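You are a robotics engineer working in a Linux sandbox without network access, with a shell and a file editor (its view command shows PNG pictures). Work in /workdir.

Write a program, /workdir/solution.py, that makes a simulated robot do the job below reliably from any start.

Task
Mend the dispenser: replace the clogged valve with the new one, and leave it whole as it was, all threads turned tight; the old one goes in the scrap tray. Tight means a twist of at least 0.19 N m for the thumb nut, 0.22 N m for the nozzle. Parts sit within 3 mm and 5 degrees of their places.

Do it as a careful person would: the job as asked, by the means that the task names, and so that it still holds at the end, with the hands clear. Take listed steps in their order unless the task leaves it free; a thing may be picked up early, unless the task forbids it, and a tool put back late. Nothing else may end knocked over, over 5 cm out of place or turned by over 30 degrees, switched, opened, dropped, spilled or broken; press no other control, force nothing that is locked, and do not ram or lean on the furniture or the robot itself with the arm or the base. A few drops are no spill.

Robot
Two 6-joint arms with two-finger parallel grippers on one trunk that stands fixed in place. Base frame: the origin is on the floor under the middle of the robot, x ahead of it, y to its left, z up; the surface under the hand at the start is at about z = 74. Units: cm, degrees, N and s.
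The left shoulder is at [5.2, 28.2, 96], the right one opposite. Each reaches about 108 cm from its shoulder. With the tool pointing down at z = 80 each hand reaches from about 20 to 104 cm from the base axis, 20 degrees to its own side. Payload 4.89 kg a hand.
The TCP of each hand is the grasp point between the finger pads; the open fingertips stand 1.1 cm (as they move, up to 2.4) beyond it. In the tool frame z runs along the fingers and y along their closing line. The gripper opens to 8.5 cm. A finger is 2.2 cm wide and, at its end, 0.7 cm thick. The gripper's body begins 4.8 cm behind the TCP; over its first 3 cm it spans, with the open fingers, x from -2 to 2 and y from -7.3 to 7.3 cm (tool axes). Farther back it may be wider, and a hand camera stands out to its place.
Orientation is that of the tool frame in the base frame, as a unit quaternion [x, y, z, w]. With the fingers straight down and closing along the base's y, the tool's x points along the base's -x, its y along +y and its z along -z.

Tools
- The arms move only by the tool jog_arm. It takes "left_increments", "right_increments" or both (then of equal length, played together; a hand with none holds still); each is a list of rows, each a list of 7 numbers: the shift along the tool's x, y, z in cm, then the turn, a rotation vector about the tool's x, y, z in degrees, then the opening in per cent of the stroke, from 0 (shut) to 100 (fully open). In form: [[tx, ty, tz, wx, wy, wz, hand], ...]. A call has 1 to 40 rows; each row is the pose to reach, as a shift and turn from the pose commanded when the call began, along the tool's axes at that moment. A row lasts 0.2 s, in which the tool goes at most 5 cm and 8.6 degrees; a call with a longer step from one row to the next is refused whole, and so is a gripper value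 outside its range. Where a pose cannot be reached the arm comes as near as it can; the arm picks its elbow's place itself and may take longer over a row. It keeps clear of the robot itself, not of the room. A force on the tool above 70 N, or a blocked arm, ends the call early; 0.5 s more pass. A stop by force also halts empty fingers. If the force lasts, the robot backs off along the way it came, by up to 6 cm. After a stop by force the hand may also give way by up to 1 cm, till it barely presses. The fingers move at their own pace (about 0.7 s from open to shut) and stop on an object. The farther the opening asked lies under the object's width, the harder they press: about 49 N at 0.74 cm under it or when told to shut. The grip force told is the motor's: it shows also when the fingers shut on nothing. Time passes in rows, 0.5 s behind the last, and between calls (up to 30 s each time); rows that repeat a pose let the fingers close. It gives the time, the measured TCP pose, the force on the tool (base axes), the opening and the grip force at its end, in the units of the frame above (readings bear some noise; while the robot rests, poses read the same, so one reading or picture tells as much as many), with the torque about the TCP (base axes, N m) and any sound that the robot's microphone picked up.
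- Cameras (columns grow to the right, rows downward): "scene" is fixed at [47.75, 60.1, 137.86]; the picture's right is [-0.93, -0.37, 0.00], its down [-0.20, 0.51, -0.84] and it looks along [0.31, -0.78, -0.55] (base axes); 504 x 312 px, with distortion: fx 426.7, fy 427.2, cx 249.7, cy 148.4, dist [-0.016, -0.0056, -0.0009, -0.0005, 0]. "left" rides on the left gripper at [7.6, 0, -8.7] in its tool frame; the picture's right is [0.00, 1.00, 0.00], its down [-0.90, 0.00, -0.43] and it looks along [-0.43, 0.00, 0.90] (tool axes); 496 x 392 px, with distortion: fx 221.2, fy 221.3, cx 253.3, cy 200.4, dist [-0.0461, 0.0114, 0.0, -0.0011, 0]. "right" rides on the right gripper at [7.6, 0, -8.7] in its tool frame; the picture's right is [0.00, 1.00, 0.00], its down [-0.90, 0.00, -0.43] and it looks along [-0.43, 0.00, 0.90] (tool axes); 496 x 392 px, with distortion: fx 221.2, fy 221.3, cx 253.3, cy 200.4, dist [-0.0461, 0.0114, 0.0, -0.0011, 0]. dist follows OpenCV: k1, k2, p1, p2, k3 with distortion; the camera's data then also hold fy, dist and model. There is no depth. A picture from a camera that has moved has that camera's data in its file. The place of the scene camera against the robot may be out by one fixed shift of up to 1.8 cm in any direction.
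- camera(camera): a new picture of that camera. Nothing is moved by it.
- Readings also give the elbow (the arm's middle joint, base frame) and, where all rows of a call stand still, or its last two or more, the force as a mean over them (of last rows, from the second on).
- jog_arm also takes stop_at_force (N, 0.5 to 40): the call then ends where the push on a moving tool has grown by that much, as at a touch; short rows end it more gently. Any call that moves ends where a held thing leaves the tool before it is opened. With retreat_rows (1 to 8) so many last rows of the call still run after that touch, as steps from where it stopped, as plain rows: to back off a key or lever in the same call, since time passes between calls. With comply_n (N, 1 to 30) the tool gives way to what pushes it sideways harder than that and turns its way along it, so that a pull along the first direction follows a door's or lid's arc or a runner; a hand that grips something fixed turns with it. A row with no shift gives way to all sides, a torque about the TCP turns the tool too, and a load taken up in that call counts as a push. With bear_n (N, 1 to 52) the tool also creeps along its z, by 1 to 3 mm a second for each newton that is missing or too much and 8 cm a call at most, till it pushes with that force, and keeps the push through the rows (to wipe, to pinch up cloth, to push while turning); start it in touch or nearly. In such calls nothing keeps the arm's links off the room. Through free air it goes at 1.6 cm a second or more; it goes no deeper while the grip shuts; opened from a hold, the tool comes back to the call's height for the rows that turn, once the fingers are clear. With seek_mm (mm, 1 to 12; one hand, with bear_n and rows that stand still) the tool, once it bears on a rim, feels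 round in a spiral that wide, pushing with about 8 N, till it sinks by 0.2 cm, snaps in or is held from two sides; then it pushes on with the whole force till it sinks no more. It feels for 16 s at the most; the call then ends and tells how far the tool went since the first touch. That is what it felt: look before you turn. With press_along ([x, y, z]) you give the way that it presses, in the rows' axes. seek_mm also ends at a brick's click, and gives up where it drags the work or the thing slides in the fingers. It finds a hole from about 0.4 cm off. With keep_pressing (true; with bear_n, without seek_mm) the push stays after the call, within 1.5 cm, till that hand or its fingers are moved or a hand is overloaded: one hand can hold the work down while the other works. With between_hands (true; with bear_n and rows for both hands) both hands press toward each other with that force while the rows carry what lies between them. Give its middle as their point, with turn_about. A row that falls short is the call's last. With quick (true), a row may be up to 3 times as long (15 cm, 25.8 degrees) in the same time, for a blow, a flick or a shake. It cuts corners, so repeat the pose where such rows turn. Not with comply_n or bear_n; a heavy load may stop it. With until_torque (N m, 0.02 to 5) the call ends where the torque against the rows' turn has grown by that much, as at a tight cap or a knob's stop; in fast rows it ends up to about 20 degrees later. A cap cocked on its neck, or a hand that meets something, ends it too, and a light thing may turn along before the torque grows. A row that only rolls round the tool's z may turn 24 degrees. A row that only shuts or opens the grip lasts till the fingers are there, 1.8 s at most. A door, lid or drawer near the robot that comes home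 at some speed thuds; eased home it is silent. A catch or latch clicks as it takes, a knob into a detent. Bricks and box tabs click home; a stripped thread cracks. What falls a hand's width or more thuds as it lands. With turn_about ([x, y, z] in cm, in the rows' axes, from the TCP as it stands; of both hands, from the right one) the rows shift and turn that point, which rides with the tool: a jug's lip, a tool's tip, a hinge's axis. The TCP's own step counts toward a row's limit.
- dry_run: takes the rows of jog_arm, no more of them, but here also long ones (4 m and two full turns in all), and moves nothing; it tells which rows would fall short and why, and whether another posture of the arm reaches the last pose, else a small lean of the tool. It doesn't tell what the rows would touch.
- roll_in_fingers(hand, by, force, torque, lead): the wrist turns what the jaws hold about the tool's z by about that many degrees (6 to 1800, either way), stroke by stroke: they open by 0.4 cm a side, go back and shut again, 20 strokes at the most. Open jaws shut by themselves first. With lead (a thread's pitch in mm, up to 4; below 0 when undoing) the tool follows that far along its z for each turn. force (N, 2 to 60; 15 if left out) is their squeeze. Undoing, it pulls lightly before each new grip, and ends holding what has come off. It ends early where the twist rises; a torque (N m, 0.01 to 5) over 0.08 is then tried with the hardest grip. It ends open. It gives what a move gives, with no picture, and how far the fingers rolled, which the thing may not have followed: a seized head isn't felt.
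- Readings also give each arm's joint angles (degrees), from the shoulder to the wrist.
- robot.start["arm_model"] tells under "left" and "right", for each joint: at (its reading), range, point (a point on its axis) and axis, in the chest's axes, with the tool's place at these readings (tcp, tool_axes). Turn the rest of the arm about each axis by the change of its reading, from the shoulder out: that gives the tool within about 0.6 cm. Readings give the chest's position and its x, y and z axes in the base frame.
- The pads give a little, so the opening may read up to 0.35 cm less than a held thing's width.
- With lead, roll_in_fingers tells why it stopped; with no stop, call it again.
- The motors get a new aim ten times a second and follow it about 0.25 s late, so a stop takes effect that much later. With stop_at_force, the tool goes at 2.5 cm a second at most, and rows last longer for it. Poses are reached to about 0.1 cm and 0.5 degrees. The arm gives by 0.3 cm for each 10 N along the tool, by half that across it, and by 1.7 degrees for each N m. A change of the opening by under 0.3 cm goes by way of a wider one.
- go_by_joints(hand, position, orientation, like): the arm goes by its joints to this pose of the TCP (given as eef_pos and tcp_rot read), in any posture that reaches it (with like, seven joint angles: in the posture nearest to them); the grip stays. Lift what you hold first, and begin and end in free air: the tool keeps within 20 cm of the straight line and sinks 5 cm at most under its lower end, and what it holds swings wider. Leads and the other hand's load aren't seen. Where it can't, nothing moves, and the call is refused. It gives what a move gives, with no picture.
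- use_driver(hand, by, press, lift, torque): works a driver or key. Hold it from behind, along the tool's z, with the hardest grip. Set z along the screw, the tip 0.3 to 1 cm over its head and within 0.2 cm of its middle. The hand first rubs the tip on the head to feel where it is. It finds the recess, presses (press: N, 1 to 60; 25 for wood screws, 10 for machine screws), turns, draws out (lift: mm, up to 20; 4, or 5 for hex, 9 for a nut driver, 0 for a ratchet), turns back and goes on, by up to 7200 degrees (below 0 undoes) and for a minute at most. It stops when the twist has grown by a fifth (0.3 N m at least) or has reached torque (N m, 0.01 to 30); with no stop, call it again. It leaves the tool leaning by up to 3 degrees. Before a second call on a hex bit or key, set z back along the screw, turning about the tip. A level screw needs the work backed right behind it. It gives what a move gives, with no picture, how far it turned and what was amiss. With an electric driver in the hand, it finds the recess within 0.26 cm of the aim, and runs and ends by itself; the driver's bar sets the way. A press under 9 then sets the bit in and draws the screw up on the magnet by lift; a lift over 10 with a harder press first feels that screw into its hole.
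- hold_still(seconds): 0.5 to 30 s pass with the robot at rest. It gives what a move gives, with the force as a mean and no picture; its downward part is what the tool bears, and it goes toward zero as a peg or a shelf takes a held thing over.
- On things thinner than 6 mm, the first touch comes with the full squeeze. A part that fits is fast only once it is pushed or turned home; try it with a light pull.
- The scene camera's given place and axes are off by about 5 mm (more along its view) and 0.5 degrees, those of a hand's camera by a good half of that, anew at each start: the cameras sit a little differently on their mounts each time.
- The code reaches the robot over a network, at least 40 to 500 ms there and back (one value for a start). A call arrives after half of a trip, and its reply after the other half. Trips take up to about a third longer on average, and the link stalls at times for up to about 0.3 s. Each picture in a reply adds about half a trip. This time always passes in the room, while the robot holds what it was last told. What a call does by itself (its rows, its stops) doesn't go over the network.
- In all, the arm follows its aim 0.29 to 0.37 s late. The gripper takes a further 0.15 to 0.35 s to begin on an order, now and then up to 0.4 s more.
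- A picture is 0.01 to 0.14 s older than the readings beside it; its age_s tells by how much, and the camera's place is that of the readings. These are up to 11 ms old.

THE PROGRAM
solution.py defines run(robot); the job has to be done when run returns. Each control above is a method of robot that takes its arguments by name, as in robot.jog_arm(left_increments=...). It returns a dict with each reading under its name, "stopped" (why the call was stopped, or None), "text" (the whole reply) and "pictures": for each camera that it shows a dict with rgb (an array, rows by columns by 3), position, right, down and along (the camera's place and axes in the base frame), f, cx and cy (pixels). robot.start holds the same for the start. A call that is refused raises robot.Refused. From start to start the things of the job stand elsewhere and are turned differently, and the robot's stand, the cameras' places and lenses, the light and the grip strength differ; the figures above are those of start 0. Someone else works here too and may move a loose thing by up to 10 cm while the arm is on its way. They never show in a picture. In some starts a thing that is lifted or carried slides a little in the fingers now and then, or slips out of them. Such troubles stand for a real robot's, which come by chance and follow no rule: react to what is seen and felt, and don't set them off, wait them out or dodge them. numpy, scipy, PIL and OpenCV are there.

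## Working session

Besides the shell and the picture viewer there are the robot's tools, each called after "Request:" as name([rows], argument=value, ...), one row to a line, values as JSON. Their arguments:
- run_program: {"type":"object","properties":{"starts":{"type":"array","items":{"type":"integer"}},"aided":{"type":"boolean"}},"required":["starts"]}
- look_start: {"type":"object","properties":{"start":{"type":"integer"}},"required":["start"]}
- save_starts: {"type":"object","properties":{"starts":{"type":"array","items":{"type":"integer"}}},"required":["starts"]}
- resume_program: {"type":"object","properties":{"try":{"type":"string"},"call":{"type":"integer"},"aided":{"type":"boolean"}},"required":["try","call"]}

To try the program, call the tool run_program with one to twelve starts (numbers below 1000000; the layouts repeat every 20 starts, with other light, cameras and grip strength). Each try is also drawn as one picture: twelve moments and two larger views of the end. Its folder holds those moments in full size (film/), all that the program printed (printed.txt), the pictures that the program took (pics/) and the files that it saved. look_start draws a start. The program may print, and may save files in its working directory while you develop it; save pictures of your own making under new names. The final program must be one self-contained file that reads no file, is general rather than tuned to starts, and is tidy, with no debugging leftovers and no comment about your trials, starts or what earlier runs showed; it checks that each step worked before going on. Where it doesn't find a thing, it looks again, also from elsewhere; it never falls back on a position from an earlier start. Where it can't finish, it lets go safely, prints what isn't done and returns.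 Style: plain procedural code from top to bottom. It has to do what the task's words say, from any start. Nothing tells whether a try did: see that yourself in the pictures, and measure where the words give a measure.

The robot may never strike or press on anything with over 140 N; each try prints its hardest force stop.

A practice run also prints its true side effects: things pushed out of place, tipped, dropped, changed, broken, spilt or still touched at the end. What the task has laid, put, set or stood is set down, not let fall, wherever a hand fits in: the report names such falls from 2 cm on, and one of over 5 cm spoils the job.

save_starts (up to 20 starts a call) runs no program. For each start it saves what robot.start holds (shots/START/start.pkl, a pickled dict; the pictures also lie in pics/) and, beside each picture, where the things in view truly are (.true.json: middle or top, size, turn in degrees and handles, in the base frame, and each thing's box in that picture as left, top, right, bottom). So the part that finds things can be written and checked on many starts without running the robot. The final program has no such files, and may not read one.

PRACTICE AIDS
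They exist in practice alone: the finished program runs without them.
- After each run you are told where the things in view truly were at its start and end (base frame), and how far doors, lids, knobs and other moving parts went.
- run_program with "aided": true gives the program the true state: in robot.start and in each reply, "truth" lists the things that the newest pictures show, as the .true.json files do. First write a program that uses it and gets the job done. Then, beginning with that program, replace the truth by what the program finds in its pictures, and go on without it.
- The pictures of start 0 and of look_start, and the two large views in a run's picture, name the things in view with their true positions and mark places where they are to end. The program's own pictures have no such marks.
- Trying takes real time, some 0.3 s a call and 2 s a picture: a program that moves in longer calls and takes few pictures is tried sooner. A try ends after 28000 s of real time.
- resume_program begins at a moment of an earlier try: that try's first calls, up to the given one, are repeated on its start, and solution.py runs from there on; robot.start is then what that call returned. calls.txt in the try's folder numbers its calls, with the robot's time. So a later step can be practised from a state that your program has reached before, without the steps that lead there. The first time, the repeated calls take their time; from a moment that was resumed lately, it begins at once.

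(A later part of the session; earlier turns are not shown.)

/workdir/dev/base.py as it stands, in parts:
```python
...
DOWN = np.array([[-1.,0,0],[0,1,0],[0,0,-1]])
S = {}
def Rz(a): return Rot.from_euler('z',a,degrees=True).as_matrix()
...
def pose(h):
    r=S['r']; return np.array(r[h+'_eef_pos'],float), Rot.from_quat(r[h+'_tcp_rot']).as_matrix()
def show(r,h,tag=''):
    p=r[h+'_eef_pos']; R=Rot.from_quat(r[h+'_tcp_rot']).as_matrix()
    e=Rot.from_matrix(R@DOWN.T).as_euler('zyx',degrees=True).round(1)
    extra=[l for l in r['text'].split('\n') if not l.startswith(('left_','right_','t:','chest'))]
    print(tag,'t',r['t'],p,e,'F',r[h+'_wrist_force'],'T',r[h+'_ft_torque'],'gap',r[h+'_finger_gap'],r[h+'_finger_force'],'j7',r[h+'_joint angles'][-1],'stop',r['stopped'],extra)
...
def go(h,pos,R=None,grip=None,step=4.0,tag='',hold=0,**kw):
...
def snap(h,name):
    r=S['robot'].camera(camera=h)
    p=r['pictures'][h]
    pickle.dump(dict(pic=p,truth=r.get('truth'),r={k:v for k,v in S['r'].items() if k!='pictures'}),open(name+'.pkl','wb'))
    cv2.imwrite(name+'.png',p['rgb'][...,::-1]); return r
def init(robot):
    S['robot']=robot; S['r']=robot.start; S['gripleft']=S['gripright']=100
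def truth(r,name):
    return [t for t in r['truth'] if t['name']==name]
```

View /workdir/pics/v1.png

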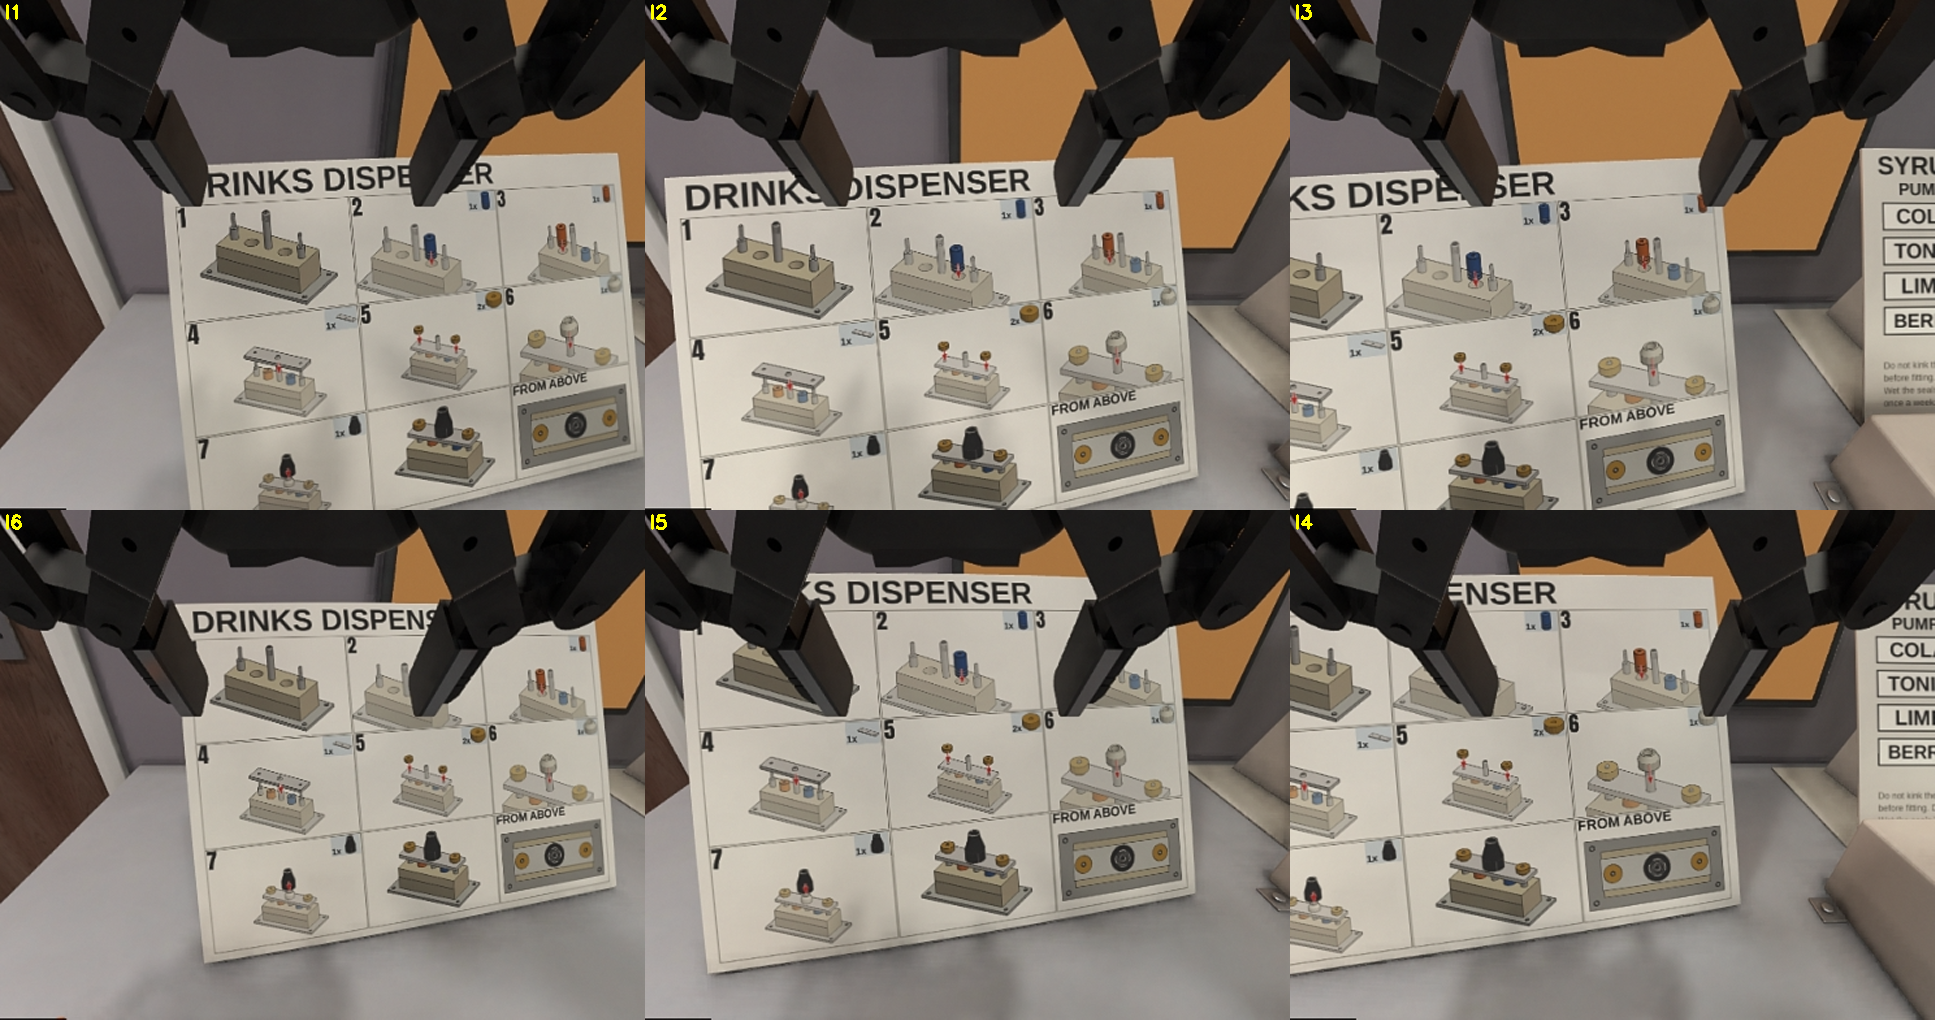

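View /workdir/pics/v2.png

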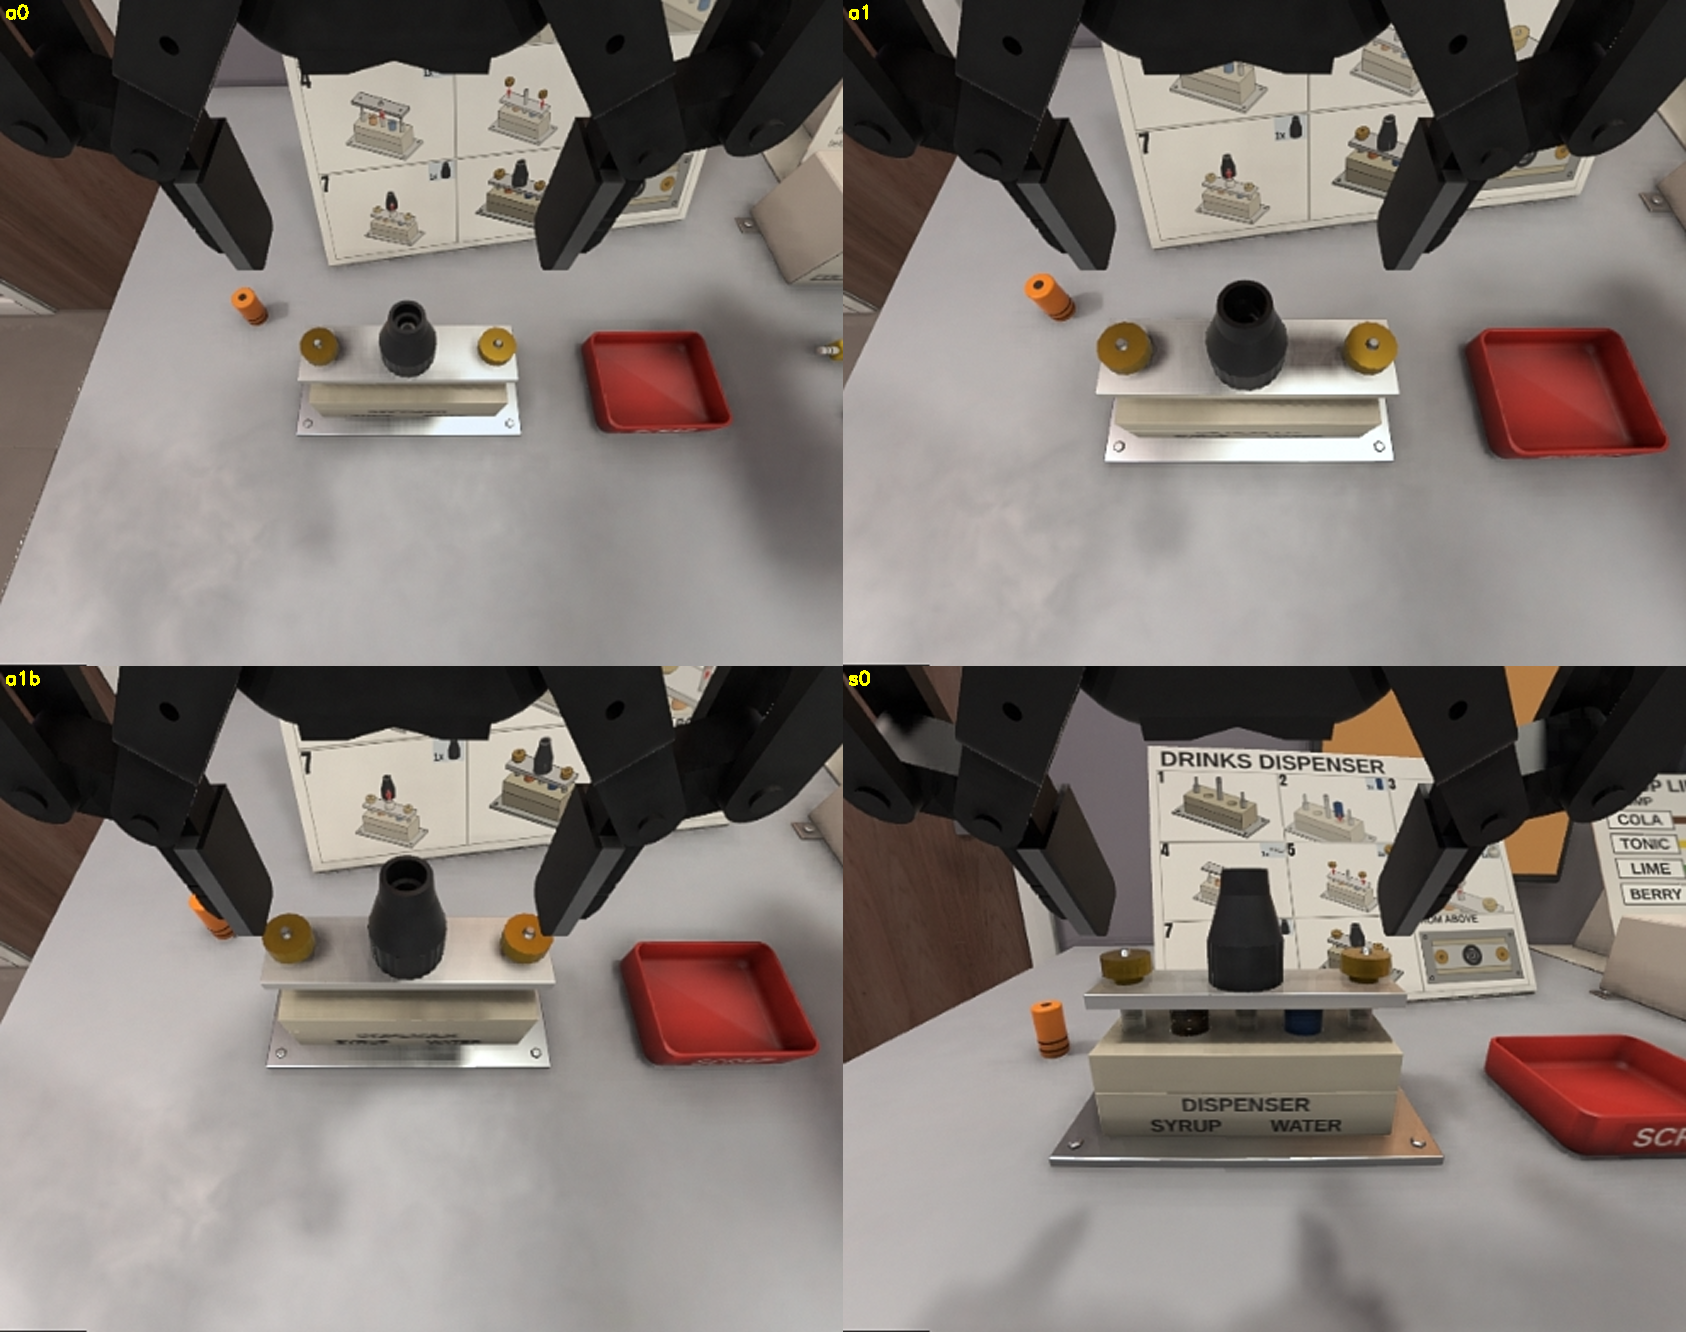

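```bash
cd /workdir/runs/002_start15; python3 -c "
import cv2,numpy as np
def crop(f,x0,y0,x1,y1,s):
    i=cv2.imread(f)[::-1,::-1]; return cv2.resize(i[y0:y1,x0:x1],None,fx=s,fy=s,interpolation=cv2.INTER_CUBIC)
a=crop('l2.png',30,150,190,260,5); b=crop('l3.png',190,220,350,330,5); c=crop('s0.png',130,110,350,261,3.636); d=crop('l5.png',40,240,200,350,5)
c=cv2.resize(c,(800,550))
cv2.imwrite('../../pics/v1.png',np.vstack([np.hstack([a,b]),np.hstack([c,d])]))
"; grep -o "{'name': '[a-z ]*'" printed.txt | sort | uniq -c; python3 -c "
import pickle
for n in ['a0','a1','s0']:
    print([ (t['name'],t.get('centre'),t['size']) for t in pickle.load(open(n+'.pkl','rb'))['truth']])"
```

```text
      2 {'name': 'brown plug'
      2 {'name': 'clamp plate'
      2 {'name': 'green plug'
      2 {'name': 'leaflet'
      2 {'name': 'new valve'
      2 {'name': 'nozzle'
      2 {'name': 'red plug'
      2 {'name': 'scrap tray'
      2 {'name': 'scrap'
      4 {'name': 'thumb nut'
      2 {'name': 'yellow plug'
[('new valve', [65.1, 20.6, 76.1], [2.2, 2.2, 4.2]), ('clamp plate', [58.0, 5.0, 82.0], [16.0, 4.4, 0.8]), ('thumb nut', [58.0, 11.4, 83.1], [2.6, 2.6, 1.5]), ('thumb nut', [58.0, -1.4, 83.1], [2.6, 2.6, 1.5]), ('nozzle', [58.0, 5.0, 85.3], [4.0, 4.0, 5.8]), ('scrap', None, [10.4, 8.4]), ('scrap tray', [57.8, -17.3, 75.4], [11.0, 9.0, 2.8]), ('leaflet', [84.0, -5.4, 87.3], [42.0, 19.3, 26.5]), ('yellow plug', [61.0, -38.1, 74.9], [1.8, 1.8, 4.4]), ('red plug', [54.5, -38.1, 74.9], [1.8, 1.8, 4.4]), ('brown plug', [48.0, -38.1, 74.9], [1.8, 1.8, 4.4]), ('green plug', [41.5, -38.1, 74.9], [1.8, 1.8, 4.4])]
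[('new valve', [65.1, 20.6, 76.1], [2.2, 2.2, 4.2]), ('clamp plate', [58.0, 5.0, 82.0], [16.0, 4.4, 0.8]), ('thumb nut', [58.0, 11.4, 83.1], [2.6, 2.6, 1.5]), ('thumb nut', [58.0, -1.4, 83.1], [2.6, 2.6, 1.5]), ('nozzle', [58.0, 5.0, 85.3], [4.0, 4.0, 5.8]), ('scrap', None, [10.4, 8.4]), ('scrap tray', [57.8, -17.3, 75.4], [11.0, 9.0, 2.8]), ('leaflet', [84.0, -5.4, 87.3], [42.0, 19.3, 26.5]), ('yellow plug', [61.0, -38.1, 74.9], [1.8, 1.8, 4.4]), ('red plug', [54.5, -38.1, 74.9], [1.8, 1.8, 4.4]), ('brown plug', [48.0, -38.1, 74.9], [1.8, 1.8, 4.4]), ('green plug', [41.5, -38.1, 74.9], [1.8, 1.8, 4.4])]
[('water valve', [58.0, 1.8, 79.5], [2.2, 2.2, 4.2]), ('new valve', [65.1, 20.6, 76.1], [2.2, 2.2, 4.2]), ('clamp plate', [58.0, 5.0, 82.0], [16.0, 4.4, 0.8]), ('thumb nut', [58.0, 11.4, 83.1], [2.6, 2.6, 1.5]), ('thumb nut', [58.0, -1.4, 83.1], [2.6, 2.6, 1.5]), ('nozzle', [58.0, 5.0, 85.3], [4.0, 4.0, 5.8]), ('clogged valve', [58.0, 8.2, 79.5], [2.2, 2.2, 4.2]), ('scrap', None, [10.4, 8.4]), ('scrap tray', [57.8, -17.3, 75.4], [11.0, 9.0, 2.8]), ('leaflet', [84.0, -5.4, 87.3], [42.0, 19.3, 26.5]), ('yellow plug', [61.0, -38.1, 74.9], [1.8, 1.8, 4.4]), ('red plug', [54.5, -38.1, 74.9], [1.8, 1.8, 4.4]), ('brown plug', [48.0, -38.1, 74.9], [1.8, 1.8, 4.4]), ('green plug', [41.5, -38.1, 74.9], [1.8, 1.8, 4.4])]
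```

View /workdir/pics/v1.png

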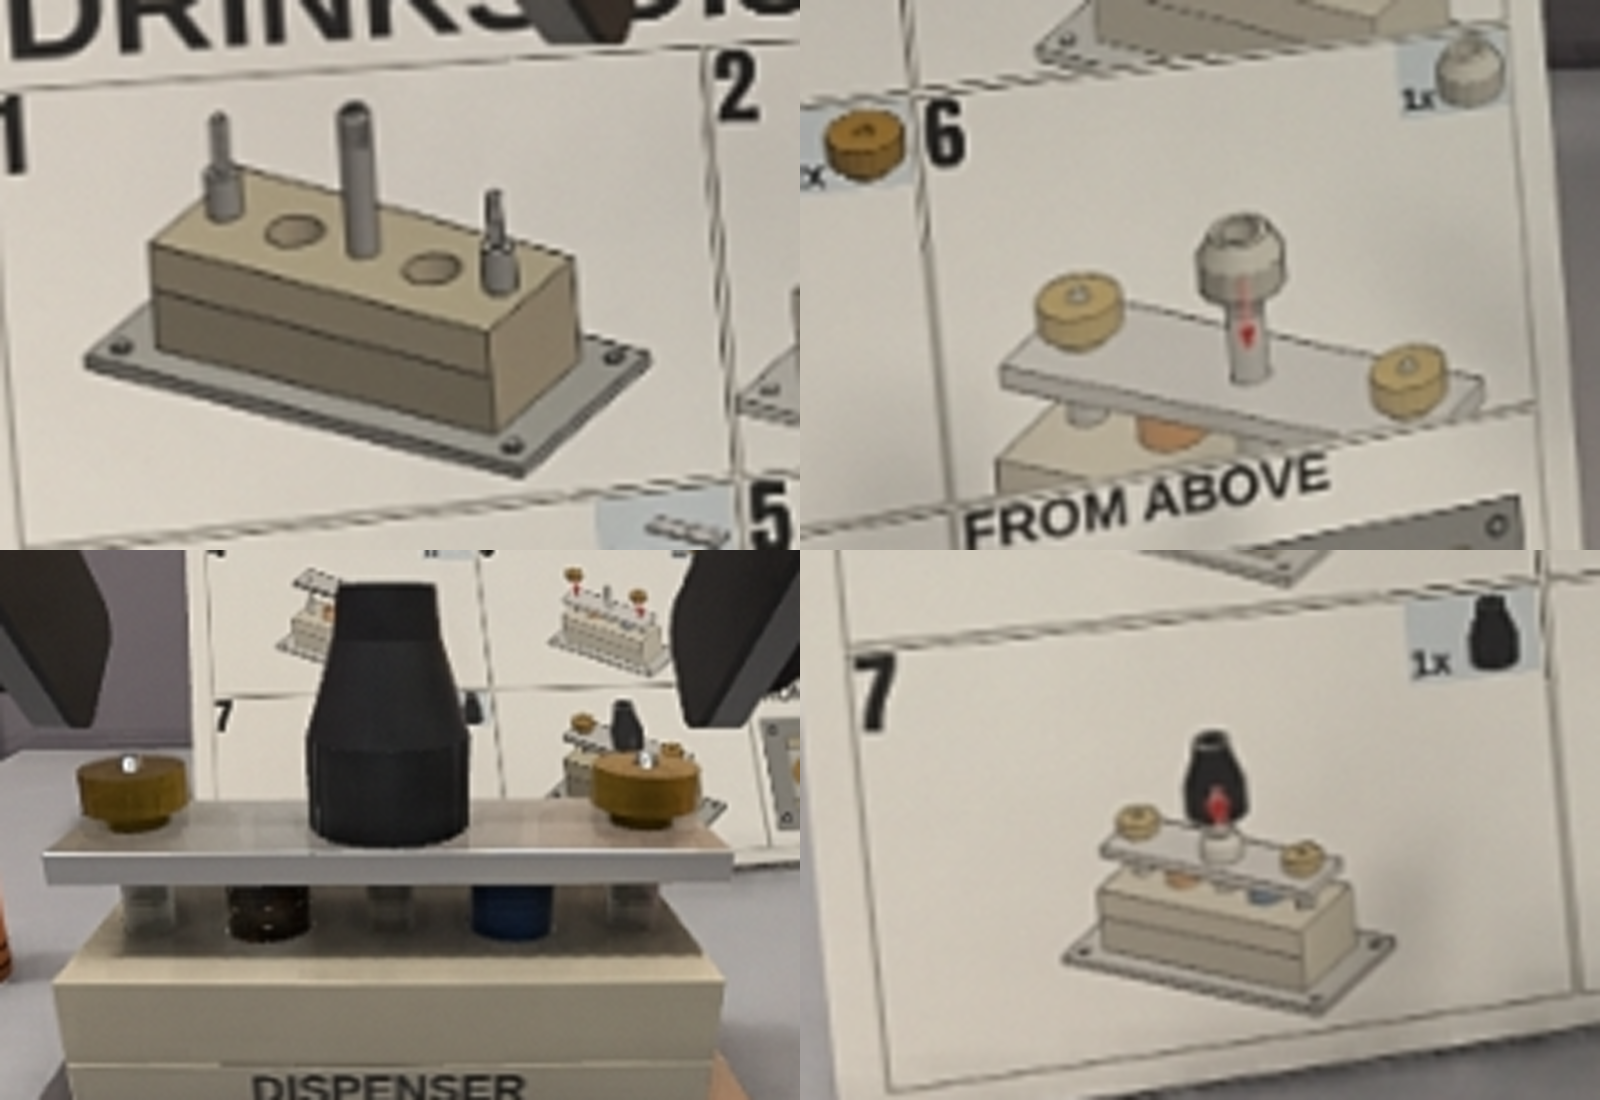

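```bash
cd /workdir; cat >> dev/base.py <<'EOF'
def tr(r,*names):
    for t in r['truth']:
        if t['name'] in names: print('    TRUE',t['name'],t.get('centre'),t['size'],t['yaw'],t.get('tilt'),t.get('foot_top_z'),{a:b for a,b in t.items() if a not in ('name','centre','top','size','yaw','tilt','foot_top_z','box')})
def roll(h,tag='roll',**kw):
    r=S['robot'].roll_in_fingers(hand=h,**kw); S['r']=r; show(r,h,tag); return r
def pct(cm): return cm/8.5*100
EOF
sed -i "s/if not l.startswith(('left_','right_','t:','chest'))/if not l.startswith(('left_','right_','t:','chest','left joints','right joints'))/" dev/base.py
cat > dev/e2.py <<'EOF'
def run(robot):
    init(robot)
    h='left'
    D=np.array([58,5,0.])
    go(h,D+[0,0,96],DOWN,hold=1); r=snap(h,'a0')
    go(h,D+[0,0,90],DOWN,grip=pct(5.5),hold=1); 
    go(h,D+[0,0,85.0],DOWN,step=1,hold=1,stop_at_force=5); snap(h,'a1')
    r=roll(h,by=-360,lead=-2,force=30); tr(r,'nozzle'); r=snap(h,'a2'); tr(r,'nozzle')
    r=roll(h,by=-360,lead=-2,force=30); r=snap(h,'a3'); tr(r,'nozzle')
EOF
cat dev/base.py dev/e2.py > solution.py
```

```text
(no output)
```

Request:
run_program(starts=[15], aided=true)

```text
start 15: the program ran to its end; ended at 89 s after 9 calls; force stops 0; side effects: none; picture: runs/003_start15/film.png
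truly, at the start (base frame, cm): new valve middle [65.1, 20.6, 76.1], turned -40.0 degrees; clamp plate middle [58.0, 5.0, 82.0], turned -90.0 degrees; thumb nut middle [58.0, 11.4, 83.1], turned -90.0 degrees; thumb nut middle [58.0, -1.4, 83.1], turned -90.0 degrees; nozzle middle [58.0, 5.0, 85.3], turned -90.0 degrees; scrap top [57.8, -17.3, 74.4], turned -90.0 degrees; yellow plug middle [61.0, -38.1, 74.9], turned 0.0 degrees; red plug middle [54.5, -38.1, 74.9], turned 0.0 degrees; scrap tray middle [57.8, -17.3, 75.4], turned -90.0 degrees; brown plug middle [48.0, -38.1, 74.9], turned 0.0 degrees; green plug middle [41.5, -38.1, 74.9], turned 0.0 degrees; leaflet middle [84.0, -5.4, 87.3], turned -81.0 degrees
truly, at the end (base frame, cm): new valve middle [65.1, 20.6, 76.1], turned -40.0 degrees; clamp plate middle [58.0, 5.0, 82.0], turned -90.0 degrees; thumb nut middle [58.0, 11.4, 83.1], turned -90.0 degrees; thumb nut middle [58.0, -1.4, 83.1], turned -90.0 degrees; nozzle middle [58.0, 5.0, 85.6], turned -91.0 degrees; scrap top [57.8, -17.3, 74.4], turned -90.0 degrees; scrap tray middle [57.8, -17.3, 75.4], turned -90.0 degrees; leaflet middle [84.0, -5.4, 87.3], turned -81.0 degrees; yellow plug middle [61.0, -38.1, 74.9], turned 0.0 degrees; red plug middle [54.5, -38.1, 74.9], turned 0.0 degrees; brown plug middle [48.0, -38.1, 74.9], turned 0.0 degrees; green plug middle [41.5, -38.1, 74.9], turned 0.0 degrees
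 t 2.7 [58.03, 5.07, 95.96] [ 0.  0. -0.] F [0.1, 0.7, 0.0] T [-0.03, 0.06, -0.02] gap 8.53 0.0 j7 23.3 stop None []
 t 4.8 [57.97, 4.92, 90.02] [ 0.  0. -0.] F [-0.3, 0.4, 0.7] T [-0.04, 0.0, -0.01] gap 5.51 0.1 j7 23.4 stop None []
 t 8.0 [58.1, 4.97, 84.97] [ 0.1  0.  -0. ] F [0.5, -0.5, -0.5] T [-0.02, -0.02, -0.01] gap 5.51 0.0 j7 23.3 stop None []
roll t 47.7 [58.0, 5.06, 85.26] [-0.2 -0.2 -0.2] F [-0.5, 0.4, -0.1] T [0.01, -0.01, -0.01] gap 5.84 0.1 j7 23.0 stop None ['fingers rolled: -360.0', 'strokes: 4']
    TRUE nozzle [58.0, 5.0, 85.5] [4.0, 4.0, 5.8] -91.0 0 [82.6, 88.4] {}
    TRUE nozzle [58.0, 5.0, 85.5] [4.0, 4.0, 5.8] -91.0 0 [82.6, 88.4] {}
roll t 88.7 [58.01, 5.03, 85.52] [-0.6 -0.5 -0.1] F [0.2, -0.4, 0.4] T [0.03, 0.01, 0.01] gap 5.84 0.3 j7 22.7 stop None ['fingers rolled: -360.0', 'strokes: 4']
    TRUE nozzle [58.0, 5.0, 85.6] [4.0, 4.0, 5.8] -91.0 0 [82.7, 88.5] {}
```

```bash
cd /workdir; cat > dev/e3.py <<'EOF'
def run(robot):
    init(robot)
    h='left'
    D=np.array([58,5,0.])
    for i in range(3):
        r=roll(h,by=-1800,lead=-1.5,force=30); tr(r,'nozzle')
        if r['left_finger_force']>3: break
    r=snap(h,'a3'); tr(r,'nozzle')
    S['gripleft']=pct(3.3)
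    p,R=pose(h)
    go(h,p+[0,0,3],step=0.5,hold=2,stop_at_force=10); r=snap(h,'a4'); tr(r,'nozzle')
    go(h,p+[0,0,9],hold=2); r=snap(h,'a5'); print(r['truth'])
EOF
cat dev/base.py dev/e3.py > solution.py; cat runs/003_start15/calls.txt
```

```text
1 2.7 s jog_arm
2 3.0 s camera
3 4.8 s jog_arm
4 8.0 s jog_arm
5 8.3 s camera
6 47.7 s roll_in_fingers
7 48.0 s camera
8 88.7 s roll_in_fingers
9 89.0 s camera
```

Request:
resume_program(try="runs/003_start15", call=8, aided=true)

```text
start 15: the program ran to its end; ended at 104 s after 6 calls; force stops 0; side effects: dh nozzle is still touched; picture: runs/004_start15/film.png
truly, at the start (base frame, cm): new valve middle [65.1, 20.6, 76.1], turned -40.0 degrees; clamp plate middle [58.0, 5.0, 82.0], turned -90.0 degrees; thumb nut middle [58.0, 11.4, 83.1], turned -90.0 degrees; thumb nut middle [58.0, -1.4, 83.1], turned -90.0 degrees; nozzle middle [58.0, 5.0, 85.3], turned -90.0 degrees; scrap top [57.8, -17.3, 74.4], turned -90.0 degrees; yellow plug middle [61.0, -38.1, 74.9], turned 0.0 degrees; red plug middle [54.5, -38.1, 74.9], turned 0.0 degrees; scrap tray middle [57.8, -17.3, 75.4], turned -90.0 degrees; brown plug middle [48.0, -38.1, 74.9], turned 0.0 degrees; green plug middle [41.5, -38.1, 74.9], turned 0.0 degrees; leaflet middle [84.0, -5.4, 87.3], turned -81.0 degrees
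truly, at the end (base frame, cm): new valve middle [65.1, 20.6, 76.1], turned -40.0 degrees; clamp plate middle [58.0, 5.0, 82.0], turned -90.0 degrees; diffuser middle [58.0, 5.0, 83.3], turned -90.0 degrees; thumb nut middle [58.0, 11.4, 83.1], turned -90.0 degrees; thumb nut middle [58.0, -1.4, 83.1], turned -90.0 degrees; nozzle middle [58.0, 4.9, 95.0], turned 39.0 degrees; scrap top [57.8, -17.3, 74.4], turned -90.0 degrees; scrap tray middle [57.8, -17.3, 75.4], turned -90.0 degrees; leaflet middle [84.0, -5.4, 87.3], turned -81.0 degrees; yellow plug middle [61.0, -38.1, 74.9], turned 0.0 degrees; red plug middle [54.5, -38.1, 74.9], turned 0.0 degrees; brown plug middle [48.0, -38.1, 74.9], turned 0.0 degrees; green plug middle [41.5, -38.1, 74.9], turned 0.0 degrees
roll t 97.8 [57.99, 5.04, 85.97] [129.   -0.6   0.6] F [-0.6, 0.0, 0.2] T [-0.01, 0.03, 0.02] gap 3.97 44.8 j7 152.6 stop it has come off its thread and is still held ['fingers rolled: -130.0', 'strokes: 2', 'stopped: it has come off its thread and is still held']
    TRUE nozzle [58.0, 5.0, 86.1] [4.0, 4.0, 5.8] 39.0 1 [83.2, 89.1] {}
    TRUE nozzle [58.0, 5.0, 86.1] [4.0, 4.0, 5.8] 39.0 1 [83.2, 89.1] {}
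 t 101.2 [57.96, 5.08, 89.13] [129.   -0.6   0.6] F [-0.2, -0.2, -0.3] T [0.0, 0.01, 0.0] gap 3.97 28.6 j7 152.6 stop None []
    TRUE nozzle [57.9, 5.1, 89.3] [4.0, 4.0, 5.8] 39.0 1 [86.3, 92.2] {}
 t 103.5 [58.06, 4.93, 94.9] [129.   -0.6   0.6] F [0.2, -0.1, 0.3] T [0.02, 0.02, -0.02] gap 3.97 29.0 j7 152.7 stop None []
[{'name': 'new valve', 'centre': [65.1, 20.6, 76.1], 'size': [2.2, 2.2, 4.2], 'yaw': -40.0, 'tilt': 0, 'foot_top_z': [74.0, 78.2]}, {'name': 'clamp plate', 'centre': [58.0, 5.0, 82.0], 'size': [16.0, 4.4, 0.8], 'yaw': -90.0, 'tilt': 0, 'foot_top_z': [81.6, 82.4]}, {'name': 'diffuser', 'centre': [58.0, 5.0, 83.3], 'size': [2.8, 2.8, 1.9], 'yaw': -90.0, 'tilt': 0, 'foot_top_z': [82.4, 84.3]}, {'name': 'thumb nut', 'centre': [58.0, 11.4, 83.1], 'size': [2.6, 2.6, 1.5], 'yaw': -90.0, 'tilt': 0, 'foot_top_z': [82.4, 83.9]}, {'name': 'thumb nut', 'centre': [58.0, -1.4, 83.1], 'size': [2.6, 2.6, 1.5], 'yaw': -90.0, 'tilt': 0, 'foot_top_z': [82.4, 83.9]}, {'name': 'nozzle', 'centre': [58.0, 4.9, 95.0], 'size': [4.0, 4.0, 5.8], 'yaw': 39.0, 'tilt': 1, 'foot_top_z': [92.1, 98.0]}, {'name': 'scrap', 'top': [57.8, -17.3, 74.4], 'size': [10.4, 8.4], 'yaw': -90.0}, {'name': 'scrap tray', 'centre': [57.8, -17.3, 75.4], 'size': [11.0, 9.0, 2.8], 'yaw': -90.0, 'tilt': 0, 'foot_top_z': [74.0, 76.8]}, {'name': 'leaflet', 'centre': [84.0, -5.4, 87.3], 'size': [42.0, 19.3, 26.5], 'yaw': -81.0, 'tilt': 0, 'foot_top_z': [74.0, 100.5]}, {'name': 'yellow plug', 'centre': [61.0, -38.1, 74.9], 'size': [1.8, 1.8, 4.4], 'yaw': 0.0, 'tilt': 90, 'foot_top_z': [74.0, 75.8]}, {'name': 'red plug', 'centre': [54.5, -38.1, 74.9], 'size': [1.8, 1.8, 4.4], 'yaw': 0.0, 'tilt': 90, 'foot_top_z': [74.0, 75.8]}, {'name': 'brown plug', 'centre': [48.0, -38.1, 74.9], 'size': [1.8, 1.8, 4.4], 'yaw':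 0.0, 'tilt': 90, 'foot_top_z': [74.0, 75.8]}, {'name': 'green plug', 'centre': [41.5, -38.1, 74.9], 'size': [1.8, 1.8, 4.4], 'yaw': 0.0, 'tilt': 90, 'foot_top_z': [74.0, 75.8]}]
```

```bash
cd /workdir; cat > dev/e4.py <<'EOF'
import time
def run(robot):
    init(robot)
    h='left'
    D=np.array(truth(robot.start,'nozzle')[0]['centre']); D[2]=0
    C=list(pose(h))
    def mv(pos,R=None,hold=0,grip=100,step=4,rs=8,**kw):
        R=C[1] if R is None else R
        d=C[1].T@(np.array(pos,float)-C[0]); w=Rot.from_matrix(C[1].T@R).as_rotvec(degrees=True)
        n=int(max(1,np.ceil(np.linalg.norm(d)/step),np.ceil(np.linalg.norm(w)/rs)))
        rows=[[*(d*(i+1)/n),*(w*(i+1)/n),grip] for i in range(n)]; rows+=[rows[-1]]*hold
        t0=time.time()
        r=robot.jog_arm(left_increments=[[float(v) for v in x] for x in rows],**kw); S['r']=r
        dd=np.array(pos)-C[0]
        C[0]=np.array(pos,float); C[1]=R
        p,Rm=pose(h)
        print(r['t'],'real %.1f'%(time.time()-t0),'move',dd.round(2),'err',(p-C[0]).round(2),Rot.from_matrix(Rm@R.T).as_rotvec(degrees=True).round(2),r['stopped'],r['left_wrist_force'])
    P=D+[0,0,95]
    mv(P,DOWN); mv(P); mv(P,hold=5)
    for d in [(1,0,0),(1.05,0,0),(1.1,0,0),(1.05,0,0),(1,0,0),(.9,0,0),(0,0,0),(0,1,0),(0,1.05,0),(0,1,0),(0,.9,0),(0,0,0),(0,0,3),(0,0,0),(0,0,3),(0,0,0),(0,0,-1),(0,0,-2)]:
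        mv(P+d)
    for a in [90,150,0,-150,0]:
        mv(P+[0,0,-2],Rz(a)@DOWN,rs=23.9)
    t0=time.time(); robot.hold_still(seconds=20); print('hold 20',time.time()-t0)
    t0=time.time(); robot.camera(camera='left'); print('cam',time.time()-t0)
    t0=time.time(); robot.camera(camera='scene'); print('cam',time.time()-t0)
EOF
cat dev/base.py dev/e4.py > solution.py
```

```text
(no output)
```

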